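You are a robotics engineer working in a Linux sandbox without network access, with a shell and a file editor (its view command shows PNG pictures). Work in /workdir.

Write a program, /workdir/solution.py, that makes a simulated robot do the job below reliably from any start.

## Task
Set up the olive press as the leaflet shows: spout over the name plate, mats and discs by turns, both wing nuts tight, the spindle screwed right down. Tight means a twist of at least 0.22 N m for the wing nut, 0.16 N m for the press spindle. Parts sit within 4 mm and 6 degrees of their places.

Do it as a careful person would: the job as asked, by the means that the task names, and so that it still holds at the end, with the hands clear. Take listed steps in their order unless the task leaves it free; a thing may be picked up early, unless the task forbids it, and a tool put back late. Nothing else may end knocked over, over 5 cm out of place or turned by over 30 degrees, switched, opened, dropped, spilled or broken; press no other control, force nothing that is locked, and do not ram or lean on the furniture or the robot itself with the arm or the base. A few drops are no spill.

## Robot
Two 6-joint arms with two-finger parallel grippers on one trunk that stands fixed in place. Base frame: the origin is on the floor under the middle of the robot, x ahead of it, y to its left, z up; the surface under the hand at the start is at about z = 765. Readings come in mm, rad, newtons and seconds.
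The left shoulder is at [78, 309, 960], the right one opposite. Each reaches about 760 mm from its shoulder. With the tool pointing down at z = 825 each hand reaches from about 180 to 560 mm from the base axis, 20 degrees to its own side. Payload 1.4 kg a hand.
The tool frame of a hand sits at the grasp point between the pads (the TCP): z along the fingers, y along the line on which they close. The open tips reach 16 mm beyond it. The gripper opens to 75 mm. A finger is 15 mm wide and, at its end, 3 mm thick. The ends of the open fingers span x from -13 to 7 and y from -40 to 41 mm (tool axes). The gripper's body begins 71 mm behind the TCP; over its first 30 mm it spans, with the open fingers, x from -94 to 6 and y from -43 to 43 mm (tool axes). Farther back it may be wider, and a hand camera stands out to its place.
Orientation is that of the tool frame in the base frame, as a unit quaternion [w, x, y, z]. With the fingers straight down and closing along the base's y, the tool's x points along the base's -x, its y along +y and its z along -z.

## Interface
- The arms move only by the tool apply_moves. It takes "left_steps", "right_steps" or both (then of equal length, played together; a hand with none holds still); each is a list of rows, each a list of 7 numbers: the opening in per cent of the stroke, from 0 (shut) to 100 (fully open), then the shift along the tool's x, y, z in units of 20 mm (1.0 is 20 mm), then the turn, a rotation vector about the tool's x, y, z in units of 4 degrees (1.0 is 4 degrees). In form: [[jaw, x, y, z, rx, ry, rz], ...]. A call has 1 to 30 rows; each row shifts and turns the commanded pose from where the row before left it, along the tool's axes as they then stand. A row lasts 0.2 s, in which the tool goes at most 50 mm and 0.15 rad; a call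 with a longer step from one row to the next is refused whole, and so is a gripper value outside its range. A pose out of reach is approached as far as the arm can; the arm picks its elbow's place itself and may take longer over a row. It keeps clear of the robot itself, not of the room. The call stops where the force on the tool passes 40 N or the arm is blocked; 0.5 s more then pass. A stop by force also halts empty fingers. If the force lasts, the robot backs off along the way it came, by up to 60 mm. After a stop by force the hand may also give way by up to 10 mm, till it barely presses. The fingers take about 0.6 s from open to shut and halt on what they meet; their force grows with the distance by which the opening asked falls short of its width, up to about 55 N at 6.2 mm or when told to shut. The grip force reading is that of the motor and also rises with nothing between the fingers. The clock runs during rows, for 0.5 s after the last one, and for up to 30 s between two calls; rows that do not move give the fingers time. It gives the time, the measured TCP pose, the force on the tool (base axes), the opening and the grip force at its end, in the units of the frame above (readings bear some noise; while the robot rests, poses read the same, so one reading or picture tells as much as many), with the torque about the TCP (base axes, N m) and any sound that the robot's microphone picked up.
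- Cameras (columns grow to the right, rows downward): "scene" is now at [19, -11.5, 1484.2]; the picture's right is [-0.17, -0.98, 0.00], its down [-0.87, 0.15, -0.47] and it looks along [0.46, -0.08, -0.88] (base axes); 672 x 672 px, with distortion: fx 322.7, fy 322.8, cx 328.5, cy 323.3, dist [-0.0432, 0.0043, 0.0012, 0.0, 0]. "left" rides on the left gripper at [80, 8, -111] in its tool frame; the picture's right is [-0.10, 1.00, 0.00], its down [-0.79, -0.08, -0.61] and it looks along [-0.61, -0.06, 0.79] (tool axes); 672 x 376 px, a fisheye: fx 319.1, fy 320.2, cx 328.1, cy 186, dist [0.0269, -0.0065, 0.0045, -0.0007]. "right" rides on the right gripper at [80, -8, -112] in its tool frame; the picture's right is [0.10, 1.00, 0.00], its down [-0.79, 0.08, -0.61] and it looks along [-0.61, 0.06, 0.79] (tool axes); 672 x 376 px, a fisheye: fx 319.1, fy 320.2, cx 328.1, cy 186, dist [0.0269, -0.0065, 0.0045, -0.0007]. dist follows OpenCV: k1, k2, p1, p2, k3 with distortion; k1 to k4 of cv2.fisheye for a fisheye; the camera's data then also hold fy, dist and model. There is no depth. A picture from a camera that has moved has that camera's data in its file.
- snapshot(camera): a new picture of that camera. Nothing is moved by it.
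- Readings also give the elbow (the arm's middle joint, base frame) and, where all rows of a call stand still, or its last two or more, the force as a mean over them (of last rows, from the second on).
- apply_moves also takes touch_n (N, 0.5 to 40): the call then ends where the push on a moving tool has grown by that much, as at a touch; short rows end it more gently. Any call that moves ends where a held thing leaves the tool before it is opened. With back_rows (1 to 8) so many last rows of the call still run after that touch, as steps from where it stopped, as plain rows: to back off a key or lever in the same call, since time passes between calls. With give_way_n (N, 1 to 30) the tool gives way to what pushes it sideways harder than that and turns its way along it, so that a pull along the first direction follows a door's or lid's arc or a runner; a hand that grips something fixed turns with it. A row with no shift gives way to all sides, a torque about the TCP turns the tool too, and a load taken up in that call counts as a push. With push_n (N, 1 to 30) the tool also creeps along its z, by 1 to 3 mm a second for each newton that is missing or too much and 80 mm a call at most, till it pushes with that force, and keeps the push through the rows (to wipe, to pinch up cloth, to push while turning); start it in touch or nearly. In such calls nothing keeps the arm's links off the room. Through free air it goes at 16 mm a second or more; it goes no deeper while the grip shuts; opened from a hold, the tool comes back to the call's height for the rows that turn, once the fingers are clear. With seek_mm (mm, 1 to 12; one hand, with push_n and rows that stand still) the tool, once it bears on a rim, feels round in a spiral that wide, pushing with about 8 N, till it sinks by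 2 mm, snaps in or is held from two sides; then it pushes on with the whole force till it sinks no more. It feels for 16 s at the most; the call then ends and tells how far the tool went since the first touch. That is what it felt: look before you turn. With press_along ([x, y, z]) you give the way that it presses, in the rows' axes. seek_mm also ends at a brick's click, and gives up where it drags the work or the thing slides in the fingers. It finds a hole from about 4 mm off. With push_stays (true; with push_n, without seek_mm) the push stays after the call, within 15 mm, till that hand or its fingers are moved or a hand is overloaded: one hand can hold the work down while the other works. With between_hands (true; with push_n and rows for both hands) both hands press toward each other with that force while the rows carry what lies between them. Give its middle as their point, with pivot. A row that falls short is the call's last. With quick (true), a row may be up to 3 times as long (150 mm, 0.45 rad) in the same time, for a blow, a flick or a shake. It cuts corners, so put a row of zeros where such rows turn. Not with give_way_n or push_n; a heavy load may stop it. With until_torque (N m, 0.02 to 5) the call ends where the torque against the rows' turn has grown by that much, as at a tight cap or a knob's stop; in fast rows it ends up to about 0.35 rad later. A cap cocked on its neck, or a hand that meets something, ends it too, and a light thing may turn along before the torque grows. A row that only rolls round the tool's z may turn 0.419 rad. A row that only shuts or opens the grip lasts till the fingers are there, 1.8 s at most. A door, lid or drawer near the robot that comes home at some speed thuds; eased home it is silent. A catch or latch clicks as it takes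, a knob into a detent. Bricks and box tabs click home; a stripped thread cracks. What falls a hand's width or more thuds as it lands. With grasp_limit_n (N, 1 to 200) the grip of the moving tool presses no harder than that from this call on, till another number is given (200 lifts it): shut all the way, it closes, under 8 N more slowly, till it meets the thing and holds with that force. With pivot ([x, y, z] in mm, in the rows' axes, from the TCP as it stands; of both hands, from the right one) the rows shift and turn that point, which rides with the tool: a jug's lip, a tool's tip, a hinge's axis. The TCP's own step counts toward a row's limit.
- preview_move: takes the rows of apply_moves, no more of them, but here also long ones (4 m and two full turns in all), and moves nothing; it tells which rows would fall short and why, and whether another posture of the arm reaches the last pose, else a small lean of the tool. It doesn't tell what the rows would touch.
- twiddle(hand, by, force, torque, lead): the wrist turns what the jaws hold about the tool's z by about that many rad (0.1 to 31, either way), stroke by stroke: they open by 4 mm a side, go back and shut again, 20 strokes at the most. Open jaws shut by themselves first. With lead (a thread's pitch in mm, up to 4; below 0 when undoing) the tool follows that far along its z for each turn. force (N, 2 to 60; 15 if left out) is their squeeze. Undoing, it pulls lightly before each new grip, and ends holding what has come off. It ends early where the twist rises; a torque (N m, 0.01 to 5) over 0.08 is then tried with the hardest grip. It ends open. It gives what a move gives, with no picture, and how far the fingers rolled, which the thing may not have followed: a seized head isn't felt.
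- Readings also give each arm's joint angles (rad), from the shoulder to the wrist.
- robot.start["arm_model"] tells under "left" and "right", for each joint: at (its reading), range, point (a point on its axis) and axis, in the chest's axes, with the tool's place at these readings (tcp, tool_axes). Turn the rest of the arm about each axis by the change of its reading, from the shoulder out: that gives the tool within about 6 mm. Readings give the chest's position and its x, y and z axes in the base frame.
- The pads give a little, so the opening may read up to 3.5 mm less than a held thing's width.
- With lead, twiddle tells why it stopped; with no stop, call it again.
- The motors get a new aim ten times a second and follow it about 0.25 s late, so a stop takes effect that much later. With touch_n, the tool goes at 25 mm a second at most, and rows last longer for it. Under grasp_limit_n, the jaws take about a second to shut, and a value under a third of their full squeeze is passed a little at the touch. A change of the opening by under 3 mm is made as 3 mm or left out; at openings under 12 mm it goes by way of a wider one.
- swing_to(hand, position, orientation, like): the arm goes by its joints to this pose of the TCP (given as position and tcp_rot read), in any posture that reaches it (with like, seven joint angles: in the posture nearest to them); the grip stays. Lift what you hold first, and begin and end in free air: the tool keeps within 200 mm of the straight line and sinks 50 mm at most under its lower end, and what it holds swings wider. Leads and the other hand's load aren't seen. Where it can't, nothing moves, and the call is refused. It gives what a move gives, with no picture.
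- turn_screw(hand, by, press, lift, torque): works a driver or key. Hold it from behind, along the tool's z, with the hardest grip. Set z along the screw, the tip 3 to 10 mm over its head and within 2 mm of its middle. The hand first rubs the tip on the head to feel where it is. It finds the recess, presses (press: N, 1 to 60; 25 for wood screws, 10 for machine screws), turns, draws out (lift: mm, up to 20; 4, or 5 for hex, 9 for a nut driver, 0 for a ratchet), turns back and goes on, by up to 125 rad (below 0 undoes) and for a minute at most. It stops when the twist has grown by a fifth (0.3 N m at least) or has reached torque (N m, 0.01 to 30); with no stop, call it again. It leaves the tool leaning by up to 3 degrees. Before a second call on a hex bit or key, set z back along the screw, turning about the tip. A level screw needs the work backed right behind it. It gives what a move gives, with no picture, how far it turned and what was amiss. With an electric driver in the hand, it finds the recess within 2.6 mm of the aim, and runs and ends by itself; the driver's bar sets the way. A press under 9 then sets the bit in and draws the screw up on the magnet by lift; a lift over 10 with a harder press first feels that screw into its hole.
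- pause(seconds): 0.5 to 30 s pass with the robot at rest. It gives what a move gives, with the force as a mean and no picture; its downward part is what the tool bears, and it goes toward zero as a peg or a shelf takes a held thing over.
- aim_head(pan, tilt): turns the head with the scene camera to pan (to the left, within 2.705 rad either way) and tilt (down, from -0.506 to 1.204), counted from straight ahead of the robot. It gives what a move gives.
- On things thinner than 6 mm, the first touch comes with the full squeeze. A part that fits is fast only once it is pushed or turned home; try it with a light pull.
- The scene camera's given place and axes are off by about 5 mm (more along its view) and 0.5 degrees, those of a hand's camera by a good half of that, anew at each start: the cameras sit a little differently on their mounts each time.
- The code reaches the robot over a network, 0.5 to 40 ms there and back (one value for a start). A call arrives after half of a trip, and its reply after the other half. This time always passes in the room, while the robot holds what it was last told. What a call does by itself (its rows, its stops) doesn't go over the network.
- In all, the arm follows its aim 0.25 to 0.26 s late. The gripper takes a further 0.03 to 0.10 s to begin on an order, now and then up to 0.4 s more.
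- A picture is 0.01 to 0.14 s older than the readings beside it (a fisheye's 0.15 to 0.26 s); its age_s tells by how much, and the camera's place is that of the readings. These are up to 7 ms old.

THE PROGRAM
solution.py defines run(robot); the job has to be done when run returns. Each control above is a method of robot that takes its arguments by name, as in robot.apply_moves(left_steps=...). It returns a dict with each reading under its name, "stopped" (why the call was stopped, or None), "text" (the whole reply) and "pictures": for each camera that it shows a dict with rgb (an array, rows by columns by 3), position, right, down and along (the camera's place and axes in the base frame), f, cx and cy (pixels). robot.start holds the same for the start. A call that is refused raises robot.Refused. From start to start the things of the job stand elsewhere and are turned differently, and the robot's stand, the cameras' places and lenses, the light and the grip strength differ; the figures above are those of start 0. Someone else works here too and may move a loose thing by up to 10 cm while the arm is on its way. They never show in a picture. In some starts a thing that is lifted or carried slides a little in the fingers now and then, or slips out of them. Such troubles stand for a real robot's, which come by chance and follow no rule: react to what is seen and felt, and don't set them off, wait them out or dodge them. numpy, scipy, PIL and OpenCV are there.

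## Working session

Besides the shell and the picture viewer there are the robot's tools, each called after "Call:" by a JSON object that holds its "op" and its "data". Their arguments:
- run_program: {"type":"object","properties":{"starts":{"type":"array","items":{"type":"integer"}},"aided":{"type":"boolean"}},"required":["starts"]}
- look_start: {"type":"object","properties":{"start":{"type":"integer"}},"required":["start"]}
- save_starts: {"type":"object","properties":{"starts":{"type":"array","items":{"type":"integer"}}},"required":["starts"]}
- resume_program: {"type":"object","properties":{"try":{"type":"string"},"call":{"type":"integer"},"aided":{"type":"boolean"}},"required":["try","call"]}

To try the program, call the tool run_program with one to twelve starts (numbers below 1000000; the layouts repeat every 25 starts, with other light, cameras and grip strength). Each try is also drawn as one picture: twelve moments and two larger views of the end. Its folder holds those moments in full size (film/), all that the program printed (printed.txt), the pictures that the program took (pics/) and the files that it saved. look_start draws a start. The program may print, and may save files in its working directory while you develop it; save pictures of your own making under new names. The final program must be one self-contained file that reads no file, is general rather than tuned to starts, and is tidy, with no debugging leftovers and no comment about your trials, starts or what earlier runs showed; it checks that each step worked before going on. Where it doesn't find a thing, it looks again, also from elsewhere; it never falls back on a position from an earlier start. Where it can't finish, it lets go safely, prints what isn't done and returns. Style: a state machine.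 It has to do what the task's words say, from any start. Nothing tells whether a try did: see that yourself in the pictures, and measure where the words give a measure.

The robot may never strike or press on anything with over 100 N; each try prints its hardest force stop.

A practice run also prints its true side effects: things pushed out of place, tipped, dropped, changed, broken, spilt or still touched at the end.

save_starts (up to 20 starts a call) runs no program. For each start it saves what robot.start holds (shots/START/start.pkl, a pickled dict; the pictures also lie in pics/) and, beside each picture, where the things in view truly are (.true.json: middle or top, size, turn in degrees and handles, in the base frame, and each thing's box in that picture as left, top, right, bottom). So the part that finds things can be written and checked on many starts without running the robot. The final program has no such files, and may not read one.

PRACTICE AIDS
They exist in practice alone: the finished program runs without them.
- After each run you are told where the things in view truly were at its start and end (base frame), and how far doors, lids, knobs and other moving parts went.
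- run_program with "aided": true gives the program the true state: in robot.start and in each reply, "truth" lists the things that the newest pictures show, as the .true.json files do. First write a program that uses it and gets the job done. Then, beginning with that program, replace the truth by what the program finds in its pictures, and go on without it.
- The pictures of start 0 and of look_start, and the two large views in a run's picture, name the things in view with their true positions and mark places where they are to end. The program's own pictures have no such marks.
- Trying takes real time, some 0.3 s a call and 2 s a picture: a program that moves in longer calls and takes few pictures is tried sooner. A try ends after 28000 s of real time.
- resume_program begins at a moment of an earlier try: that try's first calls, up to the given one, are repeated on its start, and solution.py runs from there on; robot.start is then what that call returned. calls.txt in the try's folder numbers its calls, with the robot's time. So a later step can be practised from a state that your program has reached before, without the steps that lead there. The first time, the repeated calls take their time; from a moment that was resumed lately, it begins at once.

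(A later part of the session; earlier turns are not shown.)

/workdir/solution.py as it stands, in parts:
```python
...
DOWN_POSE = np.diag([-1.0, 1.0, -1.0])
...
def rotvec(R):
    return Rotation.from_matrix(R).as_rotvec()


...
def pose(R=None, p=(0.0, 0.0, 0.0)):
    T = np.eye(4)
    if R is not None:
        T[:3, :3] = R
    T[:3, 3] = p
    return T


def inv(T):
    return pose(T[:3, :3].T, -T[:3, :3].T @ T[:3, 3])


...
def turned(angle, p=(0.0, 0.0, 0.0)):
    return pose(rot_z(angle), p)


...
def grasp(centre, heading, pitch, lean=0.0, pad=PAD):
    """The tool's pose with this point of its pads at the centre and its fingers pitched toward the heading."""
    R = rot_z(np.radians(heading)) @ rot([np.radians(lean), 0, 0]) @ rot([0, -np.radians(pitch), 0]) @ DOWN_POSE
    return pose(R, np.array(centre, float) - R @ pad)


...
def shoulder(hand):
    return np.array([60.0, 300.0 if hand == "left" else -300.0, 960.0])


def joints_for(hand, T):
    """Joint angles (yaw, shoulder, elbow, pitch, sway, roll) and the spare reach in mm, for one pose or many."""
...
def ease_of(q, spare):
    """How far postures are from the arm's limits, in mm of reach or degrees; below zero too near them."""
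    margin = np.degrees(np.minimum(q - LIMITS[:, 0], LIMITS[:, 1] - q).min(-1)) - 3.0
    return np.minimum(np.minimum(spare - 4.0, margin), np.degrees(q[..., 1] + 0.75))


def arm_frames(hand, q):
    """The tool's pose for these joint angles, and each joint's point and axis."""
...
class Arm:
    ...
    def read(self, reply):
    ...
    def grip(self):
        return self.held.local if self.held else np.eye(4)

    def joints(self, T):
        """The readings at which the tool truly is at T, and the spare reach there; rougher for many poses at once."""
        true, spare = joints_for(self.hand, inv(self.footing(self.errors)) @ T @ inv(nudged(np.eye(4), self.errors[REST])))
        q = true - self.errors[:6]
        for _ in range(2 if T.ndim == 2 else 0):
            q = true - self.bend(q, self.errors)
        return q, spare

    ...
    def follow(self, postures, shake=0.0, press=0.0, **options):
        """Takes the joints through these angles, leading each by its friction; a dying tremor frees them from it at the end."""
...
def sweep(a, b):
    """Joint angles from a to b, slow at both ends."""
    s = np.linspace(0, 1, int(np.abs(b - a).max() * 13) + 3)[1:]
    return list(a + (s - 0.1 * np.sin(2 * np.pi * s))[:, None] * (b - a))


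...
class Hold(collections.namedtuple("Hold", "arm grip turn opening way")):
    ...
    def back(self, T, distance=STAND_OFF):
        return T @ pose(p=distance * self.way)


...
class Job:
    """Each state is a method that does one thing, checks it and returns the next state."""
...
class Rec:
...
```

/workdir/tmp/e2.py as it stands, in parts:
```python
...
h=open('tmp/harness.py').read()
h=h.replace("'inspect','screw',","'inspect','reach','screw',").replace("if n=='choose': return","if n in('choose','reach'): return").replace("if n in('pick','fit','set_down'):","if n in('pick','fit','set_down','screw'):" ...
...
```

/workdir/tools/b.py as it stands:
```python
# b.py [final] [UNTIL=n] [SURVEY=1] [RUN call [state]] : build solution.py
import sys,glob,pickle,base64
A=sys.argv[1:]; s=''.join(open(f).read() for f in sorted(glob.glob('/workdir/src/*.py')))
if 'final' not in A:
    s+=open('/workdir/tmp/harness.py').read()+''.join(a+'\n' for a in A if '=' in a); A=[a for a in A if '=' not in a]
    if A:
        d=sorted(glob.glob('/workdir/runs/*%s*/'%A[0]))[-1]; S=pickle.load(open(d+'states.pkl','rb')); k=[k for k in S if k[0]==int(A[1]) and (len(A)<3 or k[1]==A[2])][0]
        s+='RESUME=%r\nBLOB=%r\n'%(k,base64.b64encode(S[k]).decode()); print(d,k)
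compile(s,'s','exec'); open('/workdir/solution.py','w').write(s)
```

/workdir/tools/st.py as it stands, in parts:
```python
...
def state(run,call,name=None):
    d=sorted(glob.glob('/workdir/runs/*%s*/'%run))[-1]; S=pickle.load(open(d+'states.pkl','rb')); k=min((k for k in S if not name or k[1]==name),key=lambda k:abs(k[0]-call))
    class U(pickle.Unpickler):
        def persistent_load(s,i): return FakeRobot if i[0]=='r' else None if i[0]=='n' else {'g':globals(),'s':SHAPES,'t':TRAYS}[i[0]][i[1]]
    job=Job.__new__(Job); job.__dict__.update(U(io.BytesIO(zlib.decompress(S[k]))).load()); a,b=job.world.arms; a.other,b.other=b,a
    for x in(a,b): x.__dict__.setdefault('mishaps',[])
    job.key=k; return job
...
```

```bash
cd /workdir; cat tools/lg.sh tools/sm.py tools/st.py tools/lk.py tools/sub.py; ls runs/028_start100 runs/028_start120 runs/028_start105; python tools/sm.py 028_start100 40
```

```text
#!/bin/bash
# lg.sh RUN from to [grep]
d=$(ls -d /workdir/runs/*$1* | tail -1); sed -n "${2:-1},${3:-9999}p" $d/log.txt | grep -E "${4:-.}" | sed 's/  */ /g; s/\[ /[/g; s/ \]/]/g; s/\([0-9]\)\.\([] ]\)/\1\2/g; s/-0\([] ]\)/0\1/g; s/\.0\([], ]\)/\1/g; s/,//g; s/TRUE/T/' | cut -c1-${W:-150}
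# sm.py RUN [maxlines]: setbacks per start with log line numbers
import sys,glob,re
H=int(sys.argv[2]) if len(sys.argv)>2 else 7
for d in sorted(glob.glob('/workdir/runs/%s*/'%sys.argv[1])):
    L=open(d+'log.txt').read().split('\n'); last=[l for l in L if re.match(r'\d+ \d+s',l)][-1]
    print('==',d.split('/')[-2],*last.split()[:2]); seen={}
    for i,l in enumerate(L):
        l=re.sub(r'^( +settle \d)+','',l)
        if re.search(r'^[A-Z]|SOUND|Error|STOP',l) and 'torque grew' not in l: seen.setdefault(l.replace('Setback with the ','').strip()[:110],[]).append(i+1)
    for k,v in list(seen.items())[:H]: print(' ',v[0],k,'x%d'%len(v) if len(v)>1 else '')
# state(RUN, call[, name]) -> Job, offline
exec(open('/workdir/tools/dev.py').read())
import io,zlib
class FakeRobot:
    class Refused(Exception): pass
def state(run,call,name=None):
    d=sorted(glob.glob('/workdir/runs/*%s*/'%run))[-1]; S=pickle.load(open(d+'states.pkl','rb')); k=min((k for k in S if not name or k[1]==name),key=lambda k:abs(k[0]-call))
    class U(pickle.Unpickler):
        def persistent_load(s,i): return FakeRobot if i[0]=='r' else None if i[0]=='n' else {'g':globals(),'s':SHAPES,'t':TRAYS}[i[0]][i[1]]
    job=Job.__new__(Job); job.__dict__.update(U(io.BytesIO(zlib.decompress(S[k]))).load()); a,b=job.world.arms; a.other,b.other=b,a
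    for x in(a,b): x.__dict__.setdefault('mishaps',[])
    job.key=k; return job
def desc(b,h):
    if h is None: return 'held  '
    T=b.body.T@h.turn@h.grip.T; z=T[:3,2]; return '%s w%d p%d h%d'%(h.arm.hand[0],h.grip.width,np.degrees(np.arccos(-z[2])),np.degrees(np.arctan2(z[1],z[0])))
# lk.py RUN i,i,i cols scale [radius [body]] : logged looks with overlay
exec(open('/workdir/tools/dev.py').read())
L=logs(sys.argv[1]); ims=[]
for i in map(int,sys.argv[2].split(',')):
    d=L[i]; v=View(dict(d['pic'],rgb=cv2.imdecode(d['pic']['rgb'],1))); B=[]
    if 'T' in d:
        v.T=d['T']; v.free=np.unpackbits(d['free']).reshape(v.free.shape); B=[Body(n,SHAPES[n],T) for n,T in d['bodies']]
    crop=None
    if len(sys.argv)>5:
        p=apply(d['tool'],[0,0,15]) if 'tool' in d else np.array([480,-60,800.])
        if len(sys.argv)>6: p=min((b.p for b in B if b.name==sys.argv[6]),key=lambda q:np.linalg.norm(q-p))+HEIGHT.get(sys.argv[6],20)/2*UP
        crop=(v.project(p),float(sys.argv[5]))
    ims.append(draw(v,B if not os.environ.get('RAW') else [],scale=float(sys.argv[4]),crop=crop,label='%d %s'%(i,d.get('tag',''))))
sheet(ims,int(sys.argv[3]))
def sub(f,a,b):
    f=f if '/' in f else __import__('glob').glob('/workdir/src/%s*'%f)[0]
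    s=open(f).read(); assert s.count(a)==1,(f,s.count(a),a); open(f,'w').write(s.replace(a,b))
runs/028_start100:
calls.txt
film.png
log.txt
printed.txt
solution.py
states.pkl
trace.txt

runs/028_start105:
calls.txt
film.png
log.pkl
log.txt
printed.txt
solution.py
states.pkl
trace.txt

runs/028_start120:
calls.txt
film.png
log.txt
printed.txt
solution.py
states.pkl
trace.txt
== 028_start100 1574 7544s
  45 pin: it sits 4.0 mm and 2.0 degrees off. 
  49 pin: it lies otherwise than it seemed. 
  168 beam: it does not go onto the base. x2
  465 SOUND 1152 heard: thud, thud 
  469 spindle: it is not on its seat. 
  485 spindle: no grip takes it to its seat. x13
  813 Not done: spindle. 
```

```bash
cd /workdir; W=170 tools/lg.sh 028_start100 445 490; grep -n -E "^11(3[5-9]|4[0-9]|5[0-5]) " runs/028_start100/trace.txt | cut -c1-170
```

```text
 wind r 6 tz 0.50 open 18.4
1106 4186s PICK spindle right w15 o31 p13 h-12
 [163]r spindle 0.67/114 d0.7/0.7 [593.2 -295.6 785.6] y-135 t92.7 T [571 -277] z767 y-128 t91
 closed 15.2 miss [3.2 0.3 1.6]
 [164]r spindle 0.69/140 d1.3/3.2 [594.6 -294.6 818.2] y-132 t93.2 T [572 -275] z801 y-128 t92
1116 4201s CARRY spindle 
1118 4211s SET_DOWN spindle right w17 o33 p12 h68
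 [165]r spindle 0.69/139 d0.7/0.8 [351.2 -27.8 810.5] y-41 t91.2 T [334 -53] z798 y-39 t90
 [166]r spindle 0.67/129 d1.7/4.7 [352.7 -28.1 776.8] y-44 t90.9 T [335 -53] z762 y-39 t90
1123 4219s PICK spindle left w15 o31 p5 h130
 [167]l spindle 0.61/65 d1.0/1.1 [352 -28.7 776.5] y137 t90 T [335 -53] z762 y-39 t90
 closed 15.4 miss [2.6 1.9 -2.7]
 [168]l spindle 0.62/46 d2.2/1.3 [352.2 -22.8 782.2] y136 t89.5 T [335 -47] z766 y-39 t90
1135 4238s CARRY spindle 
1137 4248s FIT spindle left w17 o33 p89 h20
 [169]l spindle 0.64/34 d1.8/1.5 [510.9 -54.6 917.3] y-71 t1.8 T [508 -56] z916 y108 t0
 [170]r spindle 0.59/59 d1.4/1.3 [509.8 -54.1 916.6] y-72 t2.2 T [508 -56] z916 y108 t0
 settle 4 lower True mouth [0.3 0.5 4.7] from [0.4 3.4 -1.6] to [1.4 0.7 2.8]
 wind l 60 tz 0.07 open 15.4
 thread True [514.6 -60.1 914.2] y-131 t2.2
 SOUND 1152 heard: thud thud
1153 4371s INSPECT spindle 
 [171]r spindle 0.23/72 d0.0/20 [514.6 -60.1 914.2] y-151 t2.2 T [597 -59] z760 y47 t90
 [172]l spindle 0.04/46 d0.0/8 [514.6 -60.1 914.2] y-159 t2.2 T [597 -59] z760 y47 t90 LOW leaflet 0.03/33nut 0.20/25spindle 0.04/46
Setback with the spindle: it is not on its seat.
1155 4376s RECOVER spindle 
1155 4376s LOCATE spindle 
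 [173]r base 0.73/222 tray 0.76/59 tray 0.54/174 
1159 4390s LOCATE spindle 
 [174]r base 0.75/190 tray 0.70/167 tray 0.65/113 
1161 4397s LOCATE spindle 
 [175]l base 0.69/148 tray 0.81/98 tray 0.40/123 
1165 4409s LOCATE spindle 
 [176]r base 0.77/106 tray 0.74/161 tray 0.65/139 
1168 4420s LOCATE spindle 
 [177]l base 0.70/90 tray 0.81/131 tray 0.00/0 
1171 4434s LOCATE spindle 
 [178]r base 0.67/179 tray 0.63/57 tray 0.71/157 
1174 4450s LOCATE spindle 
 found spindle [573.1 -38.5 775.6] y50 t90.0
Setback with the spindle: no grip takes it to its seat.
1174 4459s RECOVER spindle 
1174 4459s LOCATE spindle 
 [179]r base 0.70/195 tray 0.78/108 tray 0.68/125 
1176 4466s LOCATE spindle 
 [180]l base 0.62/177 tray 0.78/80 tray 0.44/158 
966:1136 l travel<go<carry rows30  pos[469.6, -58.3, 993.8] open 15.4 grip 36 F[3.4, -4.7, -1.4] tz -0.01
967:1137 l travel<go<carry rows8  pos[518.3, -56.2, 930.5] open 15.4 grip 36 F[-1.5, 0.9, -0.8] tz 0.04
968:1138 r set_jaws<call_helper<fit rows1  pos[258.2, -469.1, 987.6] open 75.0 grip 0 F[0.9, -0.2, 0.3] tz -0.01
969:1139 r travel<call_helper<fit rows16  pos[576.0, -221.6, 946.0] open 75.0 grip 0 F[-1.7, -1.0, -1.0] tz 0.01
970:1142 l line<fit rows1  pos[521.7, -58.9, 927.8] open 15.4 grip 36 F[-1.1, 2.2, -0.1] tz -0.05
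971:1143 l line<settle rows10  pos[522.0, -58.9, 928.0] open 15.4 grip 35 F[-1.9, -0.7, 0.0] tz 0.01
972:1144 l line<settle rows10  pos[521.8, -58.3, 928.2] open 15.4 grip 35 F[0.1, -0.1, -0.8] tz -0.03
973:1145 l line<settle rows10  pos[521.5, -57.8, 928.1] open 15.4 grip 36 F[1.0, -1.5, 1.1] tz -0.02
974:1146 l line<settle rows10  pos[519.2, -57.7, 928.2] open 15.4 grip 35 F[1.0, -0.3, -0.4] tz -0.02
975:1147 l line<lower_into rows9  pos[520.3, -59.6, 928.2] open 15.4 grip 36 F[0.4, 1.3, -0.7] tz 0.02
976:1148 l line<lower_into rows8  pos[519.8, -60.3, 927.9] open 15.4 grip 35 F[-0.1, 0.8, 0.6] tz -0.02
977:1149 l wind<start_thread rows19  pos[518.1, -57.5, 923.4] open 15.4 grip 35 F[-0.7, 0.6, 3.4] tz 0.07
978:1150 l line<start_thread rows14  pos[519.7, -55.3, 926.3] open 15.4 grip 35 F[-1.4, -0.4, -1.7] tz 0.04
979:1151 l line<start_thread rows2  pos[519.8, -56.5, 925.5] open 15.4 grip 35 F[-0.9, -0.7, 0.6] tz 0.05
980:1152 l let_go<fit rows4  pos[517.1, -58.3, 917.9] open 33.1 grip 0 F[-0.5, -0.6, 2.2] tz 0.11
981:1153 l let_go<fit rows8  pos[490.5, -28.2, 914.3] open 33.2 grip 0 F[1.8, -1.1, -1.1] tz -0.02
```

```bash
cd /workdir; W=150 tools/lg.sh 028_start100 135 215
```

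```text
284 1113s INSPECT block 
 [61]l block 0.62/80 d1.3/0.7 [509 -58.2 859.8] y39 t0.6 T [511 -60] z860 y29 t0
 [62]r block 0.60/124 d1.5/0.6 [509.6 -59.4 859.2] y39 t0.3 T [511 -60] z860 y29 t0
286 1117s PICK beam left w32 o48 p50 h-92
 [63]l beam 0.60/117 d0.6/0.3 [327.2 -305.7 780.8] y178 t0.3 T [330 -306] z781 y-91 t0
 closed 31.4 miss [-0.7 -0.4 0.2]
 [64]l beam 0.59/108 d8.5/2.9 [324.8 -296.8 797.4] y177 t2.9 T [328 -305] z800 y-91 t0
296 1140s CARRY beam 
297 1146s FIT beam left w33 o49 p53 h-90
 [65]l beam 0.55/95 d15.5/5 [507.4 -58.3 955.8] y179 t4.7 T [509 -67] z933 y-89 t4
 [66]r beam 0.57/65 d15.4/9.3 [508.8 -58.1 940.4] y-179 t4.4 T [509 -67] z933 y-89 t4
 settle 4 lower False mouth [0.1 0 30] from [-0.9 -0.6 1.9] to [1.9 -0.4 30.8]
 [67]l beam 0.69/19 d3.2/0.9 [509 -62.5 935.6] y180 t1 T [509 -68] z935 y-90 t1
 [68]r beam 0.58/66 d2.0/1.3 [510.3 -61.8 934.2] y-179 t0.4 T [509 -68] z935 y-90 t1
 settle 4 lower False mouth [0.1 0 30] from [0.3 -2.8 2.9] to [0.2 -2.4 30.6]
 [69]l beam 0.68/19 d0.9/0.2 [507.5 -60.2 933.1] y180 t0.2 T [506 -65] z932 y-91 t1
 [70]r beam 0.60/68 d1.2/0.7 [507.8 -60 932] y180 t0.8 T [506 -65] z932 y-91 t1
 settle 4 lower False mouth [0.1 -0.5 30] from [-0.9 0.6 1.1] to [1.8 -1.7 29.9]
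 [71]l beam 0.68/19 d2.9/2.3 [509.1 -56.5 935.5] y-178 t1.2 T [506 -65] z935 y-91 t0
 [72]r beam 0.56/65 d1.6/1.5 [509 -56.2 933.9] y-178 t0.4 T [506 -65] z936 y-91 t0
 settle 4 lower False mouth [0.5 0.6 30] from [-1.2 -1.1 2.9] to [0.1 -1.9 31.6]
 [73]l beam 0.63/20 d3.2/1.6 [508.1 -59 933.9] y179 t0.6 T [505 -66] z933 y-93 t1
 [74]r beam 0.60/67 d2.4/1.7 [507.8 -58.5 931.6] y179 t1.1 T [505 -66] z933 y-93 t1
 settle 4 lower False mouth [-0.8 -0.1 30] from [0 0.8 3.9] to [-0.8 -2 28]
 [75]l beam 0.61/19 d1.5/0.4 [507.8 -60.5 934.1] y-180 t0.5 T [506 -66] z936 y-91 t0
 [76]r beam 0.60/67 d0.3/0.3 [508.1 -60.3 934.1] y-180 t0.6 T [506 -66] z936 y-91 t0
 settle 4 lower False mouth [0.9 -0.5 30] from [-0.3 1.2 2.1] to [2.1 -3.1 30.5]
 [77]l beam 0.72/19 d1.5/1.9 [510.7 -59.6 936] y-178 t0.4 T [506 -66] z936 y-91 t0
 [78]r beam 0.62/66 d2.1/1.3 [510.4 -59.1 934] y-178 t0.9 T [506 -66] z936 y-91 t0
 settle 4 lower False mouth [-0.2 1.1 30] from [-1.4 -1.3 2.9] to [0.6 -0.4 28.5]
 [79]l beam 0.46/93 d2.8/2 [508.2 -57 934.7] y180 t2.2 T [505 -65] z938 y-93 t1
 [80]r beam 0.54/66 d4.5/3.1 [512.7 -56.9 935.2] y-177 t1.8 T [505 -65] z938 y-93 t1
 settle 4 lower False mouth [-0.5 -1.1 30] from [0.2 1.3 4.9] to [1.5 -1.9 29.9]
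Setback with the beam: it does not go onto the base.
395 1556s RECOVER beam 
395 1556s CARRY beam 
397 1564s FIT beam left w33 o49 p62 h-97
 [81]l beam 0.46/87 d1.1/0.8 [506.8 -61 938.5] y180 t0.8 T [497 -69] z939 y-96 t2
 [82]r beam 0.55/65 d0.5/0.4 [506.7 -61.1 938.9] y180 t0.4 T [497 -69] z939 y-96 t2
 settle 4 lower False mouth [0.1 0 30] from [-1.9 -0.8 0] to [1 -1.2 30]
 [83]l beam 0.44/84 d0.7/0.6 [508.6 -59.1 933.7] y179 t0.3 T [500 -66] z934 y-96 t2
 [84]r beam 0.58/66 d0.3/0.3 [508.6 -59.1 933.9] y180 t0.1 T [500 -66] z934 y-96 t2
 settle 4 lower False mouth [0.1 0 30] from [-3.1 -2.8 1.7] to [3.1 -0.4 30.1]
 [85]l beam 0.46/91 d0.6/0.7 [507.9 -58.6 934.6] y179 t0.4 T [499 -66] z935 y-96 t2
 [86]r beam 0.57/66 d0.5/0.3 [507.4 -58.6 934.5] y179 t0.2 T [499 -66] z935 y-96 t2
 settle 4 lower False mouth [0.1 -0.5 30] from [-0.3 -0.9 1.6] to [1.2 -2.3 30.7]
 [87]l beam 0.44/85 d1.0/0.8 [508.6 -58.9 935.4] y179 t0.7 T [501 -66] z935 y-95 t1
 [88]r beam 0.60/66 d1.1/0.7 [507.7 -59 934.8] y179 t0.4 T [501 -66] z935 y-95 t1
 settle 4 lower False mouth [0.5 0.6 30] from [-0.2 1 1.4] to [2 -2.5 31.1]
 [89]l beam 0.46/77 d0.7/1.1 [508 -59.6 934.1] y-179 t1 T [501 -66] z934 y-94 t1
 [90]r beam 0.59/66 d1.2/0.9 [506.9 -59.6 933.5] y-180 t0.6 T [501 -66] z934 y-94 t1
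 settle 4 lower False mouth [-0.8 -0.1 30] from [0.1 -0.3 3.1] to [-0.2 -3.1 29.5]
 [91]l beam 0.50/86 d2.4/0.8 [507.9 -58.7 935.7] y180 t0.6 T [501 -67] z935 y-94 t1
 [92]r beam 0.56/67 d2.0/1.2 [506.2 -58.9 934.8] y179 t0.3 T [501 -67] z935 y-94 t1
 settle 4 lower False mouth [0.9 -0.5 30] from [-0.5 0.8 2.9] to [1.8 -1.6 29.4]
 [93]l beam 0.50/85 d1.0/0.7 [511.7 -59.6 937.8] y-179 t0.6 T [507 -65] z938 y-92 t0
 [94]r beam 0.58/66 d1.6/1.1 [510.4 -59.2 937.1] y180 t0.4 T [507 -65] z938 y-92 t0
 settle 4 lower False mouth [-0.2 1.1 30] from [-0.2 -1.6 3] to [-0.1 -1.7 30]
 [95]l beam 0.47/91 d0.7/1.3 [508.2 -56.4 934.9] y180 t1.4 T [505 -64] z934 y-92 t1
 [96]r beam 0.58/67 d1.8/1.1 [506.7 -56.5 934] y179 t1.2 T [505 -64] z934 y-92 t1
 settle 4 lower False mouth [-0.5 -1.1 30] from [1.3 0.7 5.1] to [2.2 -1.4 30.5]
Setback with the beam: it does not go onto the base.
496 1944s RECOVER beam 
496 1944s CARRY beam 
498 1950s FIT beam left w33 o49 p62 h-91
 [97]l beam 0.39/66 d3.1/2 [508.1 -59.2 940] y-179 t1.8 T [506 -66] z938 y-91 t0
 [98]r beam 0.58/65 d3.9/2.9 [508.6 -57.4 936.6] y-179 t1 T [506 -66] z938 y-91 t0
 settle 4 lower False mouth [0.1 0 30] from [-0.3 1.8 2.2] to [2.3 -1.6 30.1]
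 [99]l beam 0.53/83 d6.7/1.8 [506.5 -65.4 937.8] y180 t1.6 T [505 -67] z936 y-92 t1
 [100]r beam 0.57/67 d3.6/2.4 [502.9 -65.5 937.4] y177 t1.3 T [505 -67] z936 y-92 t1
 settle 1 lower True mouth [0.1 0 30] from [-0.4 0.1 3.4] to [-1 -1.2 2.7]
522 2023s INSPECT beam 
 [101]r beam 0.64/104 d4.8/0.4 [510.7 -59.5 895.6] y-180 t0.2 T [511 -61] z897 y-90 t0
 [102]l beam 0.66/75 d1.3/0.3 [509.5 -60 895.9] y-180 t0.2 T [511 -61] z897 y-90 t0
524 2026s PICK nut right w19 o35 p32 h2
 [103]r nut 0.71/51 d0.4/0.7 [411.5 -315.4 772.5] y-22 t2.1 T [415 -316] z773 y-21 t0 LOW leaflet 0.22/41
 closed 18.8 miss [0.3 -0.1 0.5]
 [104]r nut 0.72/39 d0.8/1.3 [409.4 -315.7 796] y-21 t1.2 T [413 -316] z796 y-21 t0
535 2045s CARRY nut 
536 2054s FIT nut right w20 o36 p34 h63
 [105]r nut 0.59/40 d1.2/0.8 [506.7 17.4 939.9] y40 t0.7 T [508 18] z940 y40 t1
```

```bash
cd /workdir; python tools/sm.py 028_start120 40; W=150 tools/lg.sh 028_start120 58 112
```

```text
== 028_start120 1191 3360s
  75 mat: it does not go onto the pin. x3
  139 mat: a pose is out of the right arm's reach. 
  144 SOUND 374 heard: thud 
  154 mat: it is not where it was. x2
  183 mat: something is in the fingers' way. x3
  250 mat: the base or a tray is not where it was. 
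  277 STOP 524 stopped in row 2 (right hand): the force on the tool passed its limit at 40 N (the readings are from  
  278 mat: stopped in row 2 (right hand): the force on the tool passed its limit at 40 N (the readings are from afte 
  344 disc: something is in the fingers' way. x5
  356 disc: the base or a tray is not where it was. x2
  417 disc: it does not go onto the pin. x4
  513 disc: a pose is out of the right arm's reach. 
  518 SOUND 1112 heard: thud 
  532 disc: it is not where it was. x2
  596 Not done: disc, mat, disc, mat, block, beam, nut, nut, spindle. 
 [25]l mat 0.45/75 d0.3/0.3 [524.7 -55.1 927.3] y-1 t3.4 T [523 -57] z925 y178 t3 pin 0.75/38 [1.3 -0.1]
 settle 4 lower False mouth [1.4 -0.6 59.3] from [4.1 1.3 15.6] to [4.2 -0.2 71.4]
 [26]r mat 0.69/154 d0.4/0.2 [528.7 -58.2 939.7] y-3 t5.1 T [527 -60] z937 y176 t5 pin 0.63/22 [1.5 -0.3]
 [27]l mat 0.48/45 d0.3/0.1 [528.5 -58.1 939.8] y-3 t5.2 T [527 -60] z937 y176 t5 pin 0.69/38 [1.4 -0.3]
 settle 4 lower False mouth [1.8 0.3 59.3] from [3.2 1.7 17.8] to [4.3 -0.6 70.7]
 [28]r mat 0.68/154 d1.4/0.3 [529.2 -58.7 939.6] y-3 t6 T [528 -61] z937 y175 t6 pin 0.65/22 [1.8 0.3]
 [29]l mat 0.53/44 d1.1/0.4 [528.5 -58.8 940.4] y-4 t6 T [528 -61] z937 y175 t6 pin 0.68/38 [1.9 0.1]
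 settle 4 lower False mouth [1 -0.1 59.3] from [3 1.6 18.2] to [3.8 0.9 68.9]
 [30]r mat 0.69/154 d1.1/0.7 [533.4 -61.4 948.9] y-5 t8.1 T [531 -63] z944 y174 t8 pin 0.61/13 [1.5 0.6]
 [31]l mat 0.53/44 d0.3/0.3 [533.1 -61.4 949] y-5 t8 T [531 -63] z944 y174 t8 pin 0.68/38 [1.4 0.3]
 settle 4 lower False mouth [2.3 -0.3 59.3] from [4.2 2.3 23.5] to [5.9 1.6 70.8]
 [32]r mat 0.69/154 d1.0/0.4 [533.7 -63.3 951] y-5 t9.1 T [531 -65] z946 y174 t9 pin 0.72/12 [2.1 -0.4]
 [33]l mat 0.53/42 d1.0/0.3 [533.1 -63.2 951.7] y-5 t9 T [531 -65] z947 y174 t9 pin 0.68/38 [2.1 -0.5]
 settle 4 lower False mouth [1.9 0.6 59.2] from [4.7 2.1 22.5] to [4.2 2.2 69.4]
 [34]r mat 0.68/154 d0.6/0.2 [534.9 -64.8 950.2] y-6 t9.9 T [532 -67] z944 y173 t10 pin 0.72/11 [2 0.1]
 [35]l mat 0.52/42 d0.4/0.3 [534.6 -64.8 950.5] y-6 t9.8 T [532 -67] z944 y173 t10 pin 0.66/38 [1.9 -0.2]
 settle 4 lower False mouth [1.3 -1.3 59.2] from [5.5 2.6 26.8] to [5.1 1.1 67.8]
Setback with the mat: it does not go onto the pin.
173 744s RECOVER mat 
173 744s CARRY mat 
175 753s FIT mat right w58 o66 p27 h23
 [36]r mat 0.68/154 d1.1/0.1 [531.1 -67.1 952.5] y3 t10.7 T [529 -68] z945 y-178 t11 pin 0.64/12 [2.1 -0.6]
 [37]l mat 0.51/49 d0.2/0.1 [531.1 -66.9 952.6] y3 t10.8 T [529 -68] z945 y-178 t11 pin 0.72/30 [2.1 -0.6] LOW leaflet 0.20/35
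 settle 4 lower False mouth [2.1 -0.6 59.1] from [12 0.1 36] to [11 0.5 88.4]
 [38]r mat 0.69/154 d1.1/0.1 [541.6 -77.5 973.8] y-1 t15.1 T [539 -80] z964 y178 t15
 [39]l mat 0.60/30 d0.5/0.1 [541.3 -77.5 974.2] y-1 t15.1 T [539 -80] z964 y178 t15 pin 0.71/30 [1.5 -0.6] LOW leaflet 0.19/37
 settle 4 lower False mouth [1.5 -0.6 59] from [9.7 2.7 39.9] to [6.8 3.9 82]
 [40]r mat 0.69/154 d0.9/0.3 [540.8 -84.2 985.6] y-3 t18.3 T [538 -87] z974 y176 t18
 [41]l mat 0.60/19 d0.6/0.1 [540.4 -84.2 986.1] y-3 t18.3 T [538 -87] z974 y176 t18 pin 0.68/30 [0.1 -0.3] LOW leaflet 0.20/33
 settle 4 lower False mouth [0.1 -0.8 58.9] from [9.1 5.2 37.5] to [7.1 4.7 80.8]
 [42]r mat 0.67/154 d1.1/0.4 [538.8 -88.3 991.6] y-4 t20.5 T [536 -92] z979 y174 t21
 [43]l mat 0.58/13 d0.8/0.1 [538.4 -88.4 992.3] y-4 t20.5 T [536 -92] z979 y174 t21 pin 0.68/30 [1 -0.7] LOW leaflet 0.18/38
 settle 4 lower False mouth [1.5 -0.1 58.9] from [12.6 5.4 44.5] to [12 6.3 92.4]
 [44]r mat 0.70/154 d0.5/0.2 [540.4 -96.2 1003.2] y-7 t23.4 T [537 -99] z989 y171 t24
 [45]l mat 0.56/8 d0.7/0.1 [540 -96.3 1003.7] y-7 t23.5 T [537 -99] z989 y171 t24 pin 0.66/30 [0.7 -0.9] LOW leaflet 0.18/37
 settle 4 lower False mouth [-0.2 -1 58.8] from [11.6 7.9 45.7] to [8.4 7.2 91.8]
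 [46]r mat 0.69/154 d0.7/0.1 [538.5 -101.4 1006.4] y-8 t25 T [535 -105] z991 y170 t25
 [47]l mat 0.00/0 d0.0/0 [538.5 -101.4 1006.4] y-8 t25 T [535 -105] z991 y170 t25 pin 0.66/30 [1.1 -1] LOW leaflet 0.17/36
 settle 4 lower False mouth [2 -1.5 58.7] from [10.8 8.3 49.3] to [10.9 6.5 95.7]
 [48]r mat 0.70/154 d0.4/0.1 [537.8 -109.3 1012.2] y-9 t26.7 T [535 -113] z996 y168 t27
 [49]l mat 0.00/0 d0.0/0 [537.8 -109.3 1012.2] y-9 t26.7 T [535 -113] z996 y168 t27 pin 0.66/30 [-0.8 -0.9] LOW leaflet 0.15/35
 settle 4 lower False mouth [-1.1 0.2 58.6] from [11.3 8.8 55.1] to [9 12.4 97.2]
 [50]r mat 0.69/154 d0.4/0.2 [536 -113.3 1021.1] y-11 t28.6 T [533 -117] z1004 y167 t29
 [51]l mat 0.00/0 d0.0/0 [536 -113.3 1021.1] y-11 t28.6 T [533 -117] z1004 y167 t29 pin 0.64/30 [1.7 -0.8] LOW leaflet 0.17/34
 settle 4 lower False mouth [1.2 -1.9 58.6] from [12.9 10.1 57.8] to [10.8 10.8 99.9]
Setback with the mat: it does not go onto the pin.
264 988s RECOVER mat 
264 988s CARRY mat 
266 998s FIT mat right w58 o66 p36 h22
 [52]r mat 0.69/154 d0.8/0.2 [534.5 -123.3 1030.6] y-32 t30.1 T [531 -128] z1017 y147 t31
 [53]l mat 0.55/10 d0.6/0.1 [534.2 -123.3 1031.1] y-32 t30.1 T [531 -128] z1017 y147 t31 pin 0.67/30 [2.2 -0.8] LOW leaflet 0.19/31
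 settle 4 lower False mouth [2.2 -0.8 58.6] from [18 0.4 70.6] to [19.3 3 114.9]
 [54]r mat 0.69/154 d1.1/0.4 [535.4 -134 1040.3] y-35 t33.1 T [532 -138] z1024 y145 t34
 [55]l mat 0.00/0 d0.1/0 [535.4 -133.9 1040.3] y-35 t33.1 T [532 -138] z1024 y145 t34 pin 0.65/30 [1.8 -1.2]
 settle 4 lower False mouth [1.8 -1.2 58.5] from [17.8 7.8 78.2] to [17.6 8.1 119.9]
```

```bash
cd /workdir; python tools/sm.py 028_start105 40; W=150 tools/lg.sh 028_start105 1 30 found;  W=150 tools/lg.sh 028_start105 126 165
```

```text
== 028_start105 311 1268s
  130 beam: it lies otherwise than it seemed. 
  146 beam: a pose is out of the left arm's reach. 
  149 beam: it cannot be put anywhere as it is held. x12
  184 SOUND 314 heard: thud 
  185 Not done: beam, nut, nut, spindle. 
 found pan [384.4 291.5 774.2] y70 t0.2
 found mat [475 -183.9 783.7] y0 t2.0
 found mat [468 175.9 784.8] y0 t2.2
 found mat [575.5 276.6 781.7] y0 t1.3
 found spindle [579.3 -197.8 773] y99 t0.7
 found nut [462.7 -262 772.2] y159 t3.2
 found nut [483 -339.4 772.5] y95 t4.5
 found block [577.8 -304.4 771.6] y0 t0.8
 found beam [372.9 -362.6 777.9] y2 t2.3
 found disc [477.8 276.7 785.3] y0 t0.5
 found pin [377.6 171.5 773] y0 t0.3
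 found disc [567.9 177.2 785.9] y2 t1.0
 [58]r beam 0.62/103 d0.9/0.4 [371.7 -31.8 796] y-160 t0.4 T [374 -34] z785 y-70 t4
 [59]r beam 0.80/112 d2.9/0.9 [372.1 -26.9 768.4] y-160 t2.1 T [374 -29] z765 y-70 t0
271 1080s PICK beam left w32 o48 p48 h-70
 [60]l beam 0.64/115 d4.0/2.3 [371.6 -27.7 764.5] y-160 t0.2 T [374 -29] z765 y-70 t0 LOW leaflet 0.16/46
Setback with the beam: it lies otherwise than it seemed.
275 1091s RECOVER beam 
275 1091s PICK beam left w32 o48 p50 h-71
 [61]l beam 0.66/103 d0.9/0.2 [372.4 -28 764.4] y-161 t0.2 T [374 -29] z765 y-70 t0 LOW leaflet 0.20/48
 closed 31.6 miss [-0.4 0.8 0.1]
 [62]l beam 0.67/79 d5.0/3 [370.6 -29.7 782] y-161 t3.2 T [372 -29] z787 y-70 t1 LOW leaflet 0.18/44
282 1107s CARRY beam 
283 1119s FIT beam left w33 o49 p53 h-90
 [63]l beam 0.67/79 d1.2/0.3 [540.8 -4.6 940.1] y-180 t0.7 T [544 -4] z941 y-90 t3 LOW leaflet 0.16/78
 [64]r beam 0.65/93 d5.9/3.3 [544.8 -4.9 944.5] y-178 t2 T [544 -4] z941 y-90 t3
 settle 4 lower False mouth [0.1 0 30] from [-1 -0.6 1.9] to [2.4 0.8 29.9]
 [65]l beam 0.66/79 d4.3/2.4 [542.4 -1.6 932.9] y180 t2.5 T [542 -2] z937 y-92 t1 LOW leaflet 0.18/79
 [66]r beam 0.63/94 d4.0/2.1 [544 -3.4 936.1] y-179 t0.6 T [542 -2] z937 y-92 t1
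 settle 4 lower False mouth [0.1 0 30] from [0.2 2.3 0.3] to [0.4 -1.8 29.7]
 [67]l beam 0.66/79 d1.6/1.7 [541.8 -3.1 931.9] y-180 t1.7 T [539 -2] z933 y-93 t1 LOW leaflet 0.19/79
 [68]r beam 0.61/96 d3.2/2.3 [544.9 -3.5 932.5] y-178 t1.3 T [539 -2] z933 y-93 t1
Setback with the beam: a pose is out of the left arm's reach.
311 1258s RECOVER beam 
311 1258s CARRY beam 
Setback with the beam: it cannot be put anywhere as it is held.
311 1258s RECOVER beam 
311 1258s CARRY beam 
Setback with the beam: it cannot be put anywhere as it is held.
311 1259s RECOVER beam 
311 1259s CARRY beam 
Setback with the beam: it cannot be put anywhere as it is held.
311 1260s RECOVER beam 
311 1260s CARRY beam 
Setback with the beam: it cannot be put anywhere as it is held.
311 1261s RECOVER beam 
311 1261s CARRY beam 
Setback with the beam: it cannot be put anywhere as it is held.
311 1262s RECOVER beam 
311 1262s CARRY beam 
Setback with the beam: it cannot be put anywhere as it is held.
311 1262s RECOVER beam 
```

```bash
cd /workdir; grep -h -i -E "out of reach|fall short" runs/029_start104/*.txt runs/030_start104/*.txt | cut -c1-420 | sort | uniq -c | sort -rn | head -8; head -c 600 runs/028_start100/calls.txt; grep -c -i "reach" runs/028_start*/calls.txt; sed -n 1125,1138p runs/028_start100/calls.txt | cut -c1-200;  grep -E "^11(2[3-9]|3[0-5]) " runs/028_start100/trace.txt | cut -c1-170
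```

```text
      2 left hand out of reach, approached as far as the arm can: row 5 (row 5: the arm would meet the other arm; short by 15.0 mm and 0.0 rad)
      1 left hand would fall short: row 20, 21, 22, 23, 24, 25, 26, 27, 28, 29 (row 20: the arm would meet the other arm; short by 7.0 mm and 0.0 rad; no clear posture reaches the last pose from here; it does with the tool turned by [-0.401, -0.192, 0.279] rad about the base axes) ['stopped', 'text', 'left hand would fall short', 'truth', 'pictures']
1 1.1 s aim_head
2 1.1 s snapshot
3 6.8 s apply_moves
4 6.8 s snapshot
5 9.9 s apply_moves
6 9.9 s snapshot
7 12.4 s apply_moves
8 15.4 s apply_moves
9 15.4 s snapshot
10 18.5 s apply_moves
11 18.5 s snapshot
12 51.8 s apply_moves
13 51.8 s snapshot
14 54.0 s apply_moves
15 57.9 s apply_moves
16 57.9 s snapshot
17 61.5 s apply_moves
18 64.2 s apply_moves
19 66.7 s apply_moves
20 67.8 s apply_moves
21 70.3 s apply_moves
22 70.3 s snapshot
23 77.8 s apply_moves
24 82.4 s apply_moves
25 82.4 s snapshot
26 83.3 s snapshot
27 84.5 s apply_moves
28 87.0 s apply_moves
29 89.5 s apply_moves
30 92.0 s runs/028_start100/calls.txt:0
runs/028_start103/calls.txt:0
runs/028_start104/calls.txt:0
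runs/028_start105/calls.txt:0
runs/028_start106/calls.txt:0
runs/028_start111/calls.txt:0
runs/028_start113/calls.txt:0
runs/028_start116/calls.txt:0
runs/028_start117/calls.txt:0
runs/028_start120/calls.txt:0
runs/028_start121/calls.txt:0
runs/028_start124/calls.txt:0
1125 2608.8 s apply_moves
1126 2615.2 s apply_moves
1127 2615.2 s snapshot
1128 2618.5 s apply_moves
1129 2621.0 s apply_moves
1130 2623.8 s apply_moves
1131 2626.3 s apply_moves
1132 2628.8 s apply_moves
1133 2629.9 s apply_moves
1134 2632.4 s apply_moves
1135 2632.4 s snapshot
1136 2639.9 s apply_moves
1137 2642.1 s apply_moves
1138 2643.5 s apply_moves
1124 l set_jaws<pick rows1  pos[259.4, 461.1, 986.8] open 31.2 grip 0 F[0.1, 0.5, 0.3] tz 0.01
1125 r travel<park<go<pick rows22  pos[258.8, -468.3, 988.7] open 33.2 grip 0 F[0.2, 0.3, 0.5] tz -0.03
1126 l travel<go<pick rows29  pos[351.8, -31.0, 814.6] open 31.2 grip 0 F[-0.7, 2.1, -0.1] tz 0.00
1128 l line<settle rows13  pos[345.2, -27.1, 787.6] open 31.2 grip 0 F[-2.6, 5.1, 0.4] tz -0.03
1129 l line<settle rows10  pos[347.2, -34.1, 796.7] open 31.2 grip 0 F[4.2, -5.7, -0.5] tz 0.04
1130 l line<close_on rows11  pos[343.7, -34.5, 783.3] open 31.2 grip 0 F[1.0, -0.8, 0.8] tz 0.02
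1131 l line<settle rows10  pos[343.8, -35.6, 783.1] open 31.2 grip 0 F[2.1, -3.4, 1.7] tz 0.02
1132 l line<settle rows10  pos[343.3, -35.5, 783.1] open 31.2 grip 0 F[0.0, 0.1, 0.1] tz 0.00
1133 l set_jaws<close_on<pick rows1 {'grasp_limit_n': 45} pos[343.9, -35.3, 783.1] open 15.4 grip 36 F[2.9, -4.9, 0.1] tz 0.05
1134 l line<pick rows10  pos[344.6, -28.4, 790.3] open 15.4 grip 36 F[0.3, -0.7, -1.6] tz 0.03
```

```bash
cd /workdir; cat tools/dev.py | head -40; cat tools/xb.sh; tail -30 runs/030_start104/solution.py | cut -c1-220 | head -40
```

```text
import glob,pickle,sys,os,time
from PIL import Image
for f in sorted(glob.glob('/workdir/src/*.py')): exec(compile(open(f).read(),f,'exec'))
np.set_printoptions(precision=2,suppress=True,linewidth=170)
def logs(run):
    d=run if '/' in run else sorted(glob.glob('/workdir/runs/*%s*/'%run))[-1]
    return [e for f in sorted(glob.glob(d+'log*.pkl')) for e in pickle.load(open(f,'rb'))]
def draw(view,bodies,others=(),scale=2,crop=None,label='',col=(0,255,255)):
    im=cv2.resize(view.rgb.astype(np.uint8),None,fx=scale,fy=scale,interpolation=cv2.INTER_CUBIC)
    if bodies:
        o=Outline(view,bodies,others)
        for uv in o.uv:
            p=np.round((uv+.5)*scale-.5).astype(int); cv2.circle(im,tuple(map(int,p)),1 if scale>=3 else 0,col,-1)
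            if scale<3: cv2.circle(im,(int(p[0])+1,int(p[1])),0,col,-1)
    if crop is not None:
        c,r=crop; c=(np.array(c)*scale).astype(int); r=int(r*scale)
        im=cv2.getRectSubPix(im,(2*r,2*r),(float(c[0]),float(c[1])))
    if view.fisheye: im=im[::-1,::-1].copy()
    cv2.putText(im,label,(3,14),0,.5,(255,255,0),1)
    return im
def sheet(ims,cols=2,out='/workdir/tmp/m.png'):
    h=max(i.shape[0] for i in ims);w=max(i.shape[1] for i in ims)
    W=np.zeros((h*((len(ims)+cols-1)//cols),w*min(cols,len(ims)),3),np.uint8)
    for i,im in enumerate(ims): W[(i//cols)*h:(i//cols)*h+im.shape[0],(i%cols)*w:(i%cols)*w+im.shape[1]]=im
    Image.fromarray(W).save(out)
if os.path.exists('/workdir/tmp/m.png'): os.remove('/workdir/tmp/m.png')
def plot(series,w=400,h=220,label='',ylim=None):
    im=np.full((h,w,3),255,np.uint8); X=np.concatenate([s[0] for s in series]); Y=np.concatenate([s[1] for s in series]); x0,x1=X.min(),X.max(); y0,y1=ylim or (Y.min(),Y.max())
    f=lambda x,y:np.c_[(np.array(x)-x0)/(x1-x0+1e-9)*(w-10)+5,h-5-(np.array(y)-y0)/(y1-y0+1e-9)*(h-25)].astype(np.int32)
    cv2.polylines(im,[f([x0,x1],[0,0])],False,(200,200,200))
    for s,c in zip(series,[(200,0,0),(0,140,0),(0,0,220),(0,0,0),(200,0,200),(0,170,170)]*9): cv2.polylines(im,[f(*s)],False,c,1,cv2.LINE_AA)
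    cv2.putText(im,'%s x %.3g..%.3g y %.4g..%.4g'%(label,x0,x1,y0,y1),(3,12),0,.4,(0,0,0)); return im
U6=np.array([1,1,1,57.3,57.3,57.3])
NAMES={'press part tray':'tray','olive press base':'base','oil pan':'pan','centre pin':'pin','steel disc':'disc','filled olive mat':'mat','pressing block':'block','cross beam':'beam','wing nut':'nut','press spindle':'spindle','olive press leaflet':'leaflet'}
HEIGHT = dict(pan=20.5, pin=72, mat=12.0, disc=5.0, block=26.0, beam=20.0, nut=22.0, spindle=61.0)
#!/bin/bash
# xb.sh experiment.py [state.pkl]
cd /workdir; cat src/[0-6]*.py tmp/xc.py $1 > solution.py
if [ -n "$2" ]; then echo "BLOB='$(base64 -w0 $2)'" >> solution.py; fi
        except Exception: traceback.print_exc(file=f)
    [pickle.dump(R.log[i:i+60],open('log%03d.pkl'%i,'wb')) for i in range(0,len(R.log),60)]; pickle.dump(states,open('states.pkl','wb'))
def VIEWPIC(robot): return dict(rgb=np.zeros((376,672,3)),f=319,cx=328,cy=186,model='fisheye',dist=[.027,0,0,0],right=[1,0,0],down=[0,1,0],along=[0,0,1],position=[0,0,0])
TEXT=1
RESUME=(43, 'pick')
BLOB='eJzsvGdUVcuWMEpGUYJkFJAkIggoSUR2LaJkULJIzjlnJCsiQZCcBUQUBESSqOxaoAQlZxHJUQHJWYSPc7yc7vG6+/bp777xfrzR88de7LXnqpo5VNUiiCDxx2mcP8E/gSuK0NXJ1Mk9IQrXNUEJJyzhZhShl5OrvfnhDauEKEKdP/8+vH0hOOEPbAITVwe3BIMELmvCKHxJV4d/+8ka1x
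def run(robot):
    import re
    R=Rec(robot); job=thaw(base64.b64decode(BLOB),R); right,left=job.world.arms; out=[]; rng=np.random.default_rng(0)
    def rows_to(at,Ts):
        rows=[]
        for T in Ts:
            D=inv(at)@T; rows.append([80,*(D[:3,3]/20),*(np.degrees(rotvec(D[:3,:3]))/4)]); at=T
        return [[float(x) for x in r] for r in rows]
    job.park(left); print('left',left.reading[:3,3],left.command[:3,3])
    r=robot.swing_to(hand='left',position=list(left.reading[:3,3]),orientation=R.last['left_tcp_rot'],like=R.last['left_joint angles']); print(r['text'][:700]); print(list(r))
    left.read(r); left.command=pose(left.reading[:3,:3],R.last['left_position']); left.relax()
    left.line(moved(left.aim,[0,150,40])); print(left.reading[:3,3],left.command[:3,3]); job.park(left); print(left.reading[:3,3],left.command[:3,3])
    first=True
    for conf in (None,grasp((400,-40,960),20,30),grasp((330,0,900),70,10)):
        if conf is not None: travel(right,job.room(right),conf)
        n=0
        while n<25:
            goal=grasp(right.reading[:3,3]+rng.uniform(-1,1,3)*[120,60,100]+[-50,0,60],rng.uniform(-100,40),rng.uniform(0,60)); way=unit(rng.normal(size=3)*.6+[0,1,0.2])
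            Ts=[moved(goal,way*d) for d in np.arange(280,-1,-10)]
            if ease_of(*joints_for('left',np.array(Ts))).min()<0: continue
            n+=1; r=robot.preview_move(left_steps=rows_to(left.command,Ts))
            if first: print(r['text'][:900],list(r)); first=False
            out.append((right.q.copy(),right.opening,np.array(Ts),r['text']))
    pickle.dump(out,open('pv.pkl','wb'))
```

```bash
cd /workdir; cat > tmp/e1.py <<'EOF'
def run(robot):
    R=Rec(robot); job=Job(R); right,left=job.world.arms; out=[]; rng=np.random.default_rng(0)
    def rows_to(at,Ts):
        rows=[]
        for T in Ts:
            D=inv(at)@T; rows.append([80,*(D[:3,3]/20),*(np.degrees(rotvec(D[:3,:3]))/4)]); at=T
        return [[float(x) for x in r] for r in rows]
    for arm in (right,left):
        T = pose(DOWN_POSE, shoulder(arm.hand) * [1, 1.55, 1] + [195, 0, 30]); arm.follow(sweep(arm.goal,arm.joints(T)[0]))
    for arm in (right,left):
        n=0
        while n<350:
            g=grasp(rng.uniform([200,-450,775],[680,450,1020]),rng.uniform(-180,180),rng.uniform(-10,110),rng.normal()*20)@turned(rng.choice([0,0,0,np.pi])+rng.normal()*.5)
            q,sp=joints_for(arm.hand,g)
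            if ease_of(q,sp)<-2.5: continue
            if n%2 and ease_of(q,sp)>4 and g[0,3]>380: continue
            n+=1; qs=arm.goal+np.linspace(0,1,29)[1:,None]*(q-arm.goal)
            try: t=robot.preview_move(**{arm.hand+'_steps':rows_to(arm.command,[arm_frames(arm.hand,x)[0] for x in qs])})['text']
            except robot.Refused as e: t='REFUSED '+str(e)
            out.append((arm.hand,qs,t))
    pickle.dump(out,open('pv.pkl','wb'))
EOF
python tools/b.py; cat tmp/e1.py >> solution.py
cat > tmp/t.py <<'EOF'
exec(open('tools/st.py').read())
j=state('028_start100',1123,'pick'); h=j.hold; a=h.arm; T=h.back(j.part.T@h.turn@h.grip.T); q,sp=a.joints(T); print(j.key,np.degrees(q),sp,T)
print(arm_frames('left',q)[1])
EOF
python tmp/t.py
```

```text
(1123, 'pick') [-54.25  54.39  60.41  71.91  -2.31 -72.78] 42.70489327653132 [[  0.63   0.77  -0.05 343.07]
 [  0.77  -0.63   0.06 -46.14]
 [  0.02  -0.08  -1.   824.31]
 [  0.     0.     0.     1.  ]]
[[  60.    300.    960.  ]
 [  71.69  283.77  960.  ]
 [ 197.1   109.58 1113.71]
 [ 341.76  -91.33 1065.4 ]
 [ 336.71  -84.31  991.91]
 [ 336.71  -84.31  991.91]]
```

Call:
{"op": "run_program", "data": {"starts": [100], "aided": true}}

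```text
start 100: the program ran to its end; ended at 12 s after 702 calls; force stops 0; side effects: none; picture: runs/031_start100/film.png
truly, at the start (base frame, mm): olive press base middle [511.0, -60.0, 846.0], turned -90.0 degrees; oil pan middle [345.0, 235.0, 783.0], turned -18.0 degrees; centre pin middle [346.0, 129.0, 809.0], turned -88.0 degrees; steel disc middle [536.0, 140.0, 787.0], turned -88.0 degrees; filled olive mat middle [436.0, 136.0, 791.0], turned -88.0 degrees; steel disc middle [443.0, 237.0, 787.0], turned -88.0 degrees; filled olive mat middle [538.0, 240.0, 791.0], turned -88.0 degrees; filled olive mat middle [426.0, -238.0, 791.0], turned -91.0 degrees; cross beam middle [330.0, -306.0, 791.0], turned -91.0 degrees; pressing block middle [529.0, -357.0, 786.0], turned -91.0 degrees; wing nut middle [415.0, -316.0, 784.0], turned -21.0 degrees; wing nut middle [392.0, -364.0, 784.0], turned 168.0 degrees; press spindle middle [571.0, -277.0, 786.0], turned -128.0 degrees; press part tray middle [430.0, -308.0, 780.0], turned -91.0 degrees; press part tray middle [439.0, 202.0, 778.0], turned -88.0 degrees; wire napkin holder middle [630.0, 545.0, 811.0], turned 166.0 degrees
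truly, at the end (base frame, mm): olive press base middle [511.0, -60.0, 846.0], turned -90.0 degrees; oil pan middle [345.0, 235.0, 783.0], turned -18.0 degrees; centre pin middle [346.0, 129.0, 809.0], turned -88.0 degrees; steel disc middle [536.0, 140.0, 787.0], turned -88.0 degrees; filled olive mat middle [436.0, 136.0, 791.0], turned -88.0 degrees; steel disc middle [443.0, 237.0, 787.0], turned -88.0 degrees; filled olive mat middle [538.0, 240.0, 791.0], turned -88.0 degrees; filled olive mat middle [426.0, -238.0, 791.0], turned -91.0 degrees; cross beam middle [330.0, -306.0, 791.0], turned -91.0 degrees; pressing block middle [529.0, -357.0, 786.0], turned -91.0 degrees; wing nut middle [415.0, -316.0, 784.0], turned -21.0 degrees; wing nut middle [392.0, -364.0, 784.0], turned 168.0 degrees; press spindle middle [571.0, -277.0, 786.0], turned -128.0 degrees; press part tray middle [430.0, -308.0, 780.0], turned -91.0 degrees; press part tray middle [439.0, 202.0, 778.0], turned -88.0 degrees; wire napkin holder middle [630.0, 545.0, 811.0], turned 166.0 degrees
```

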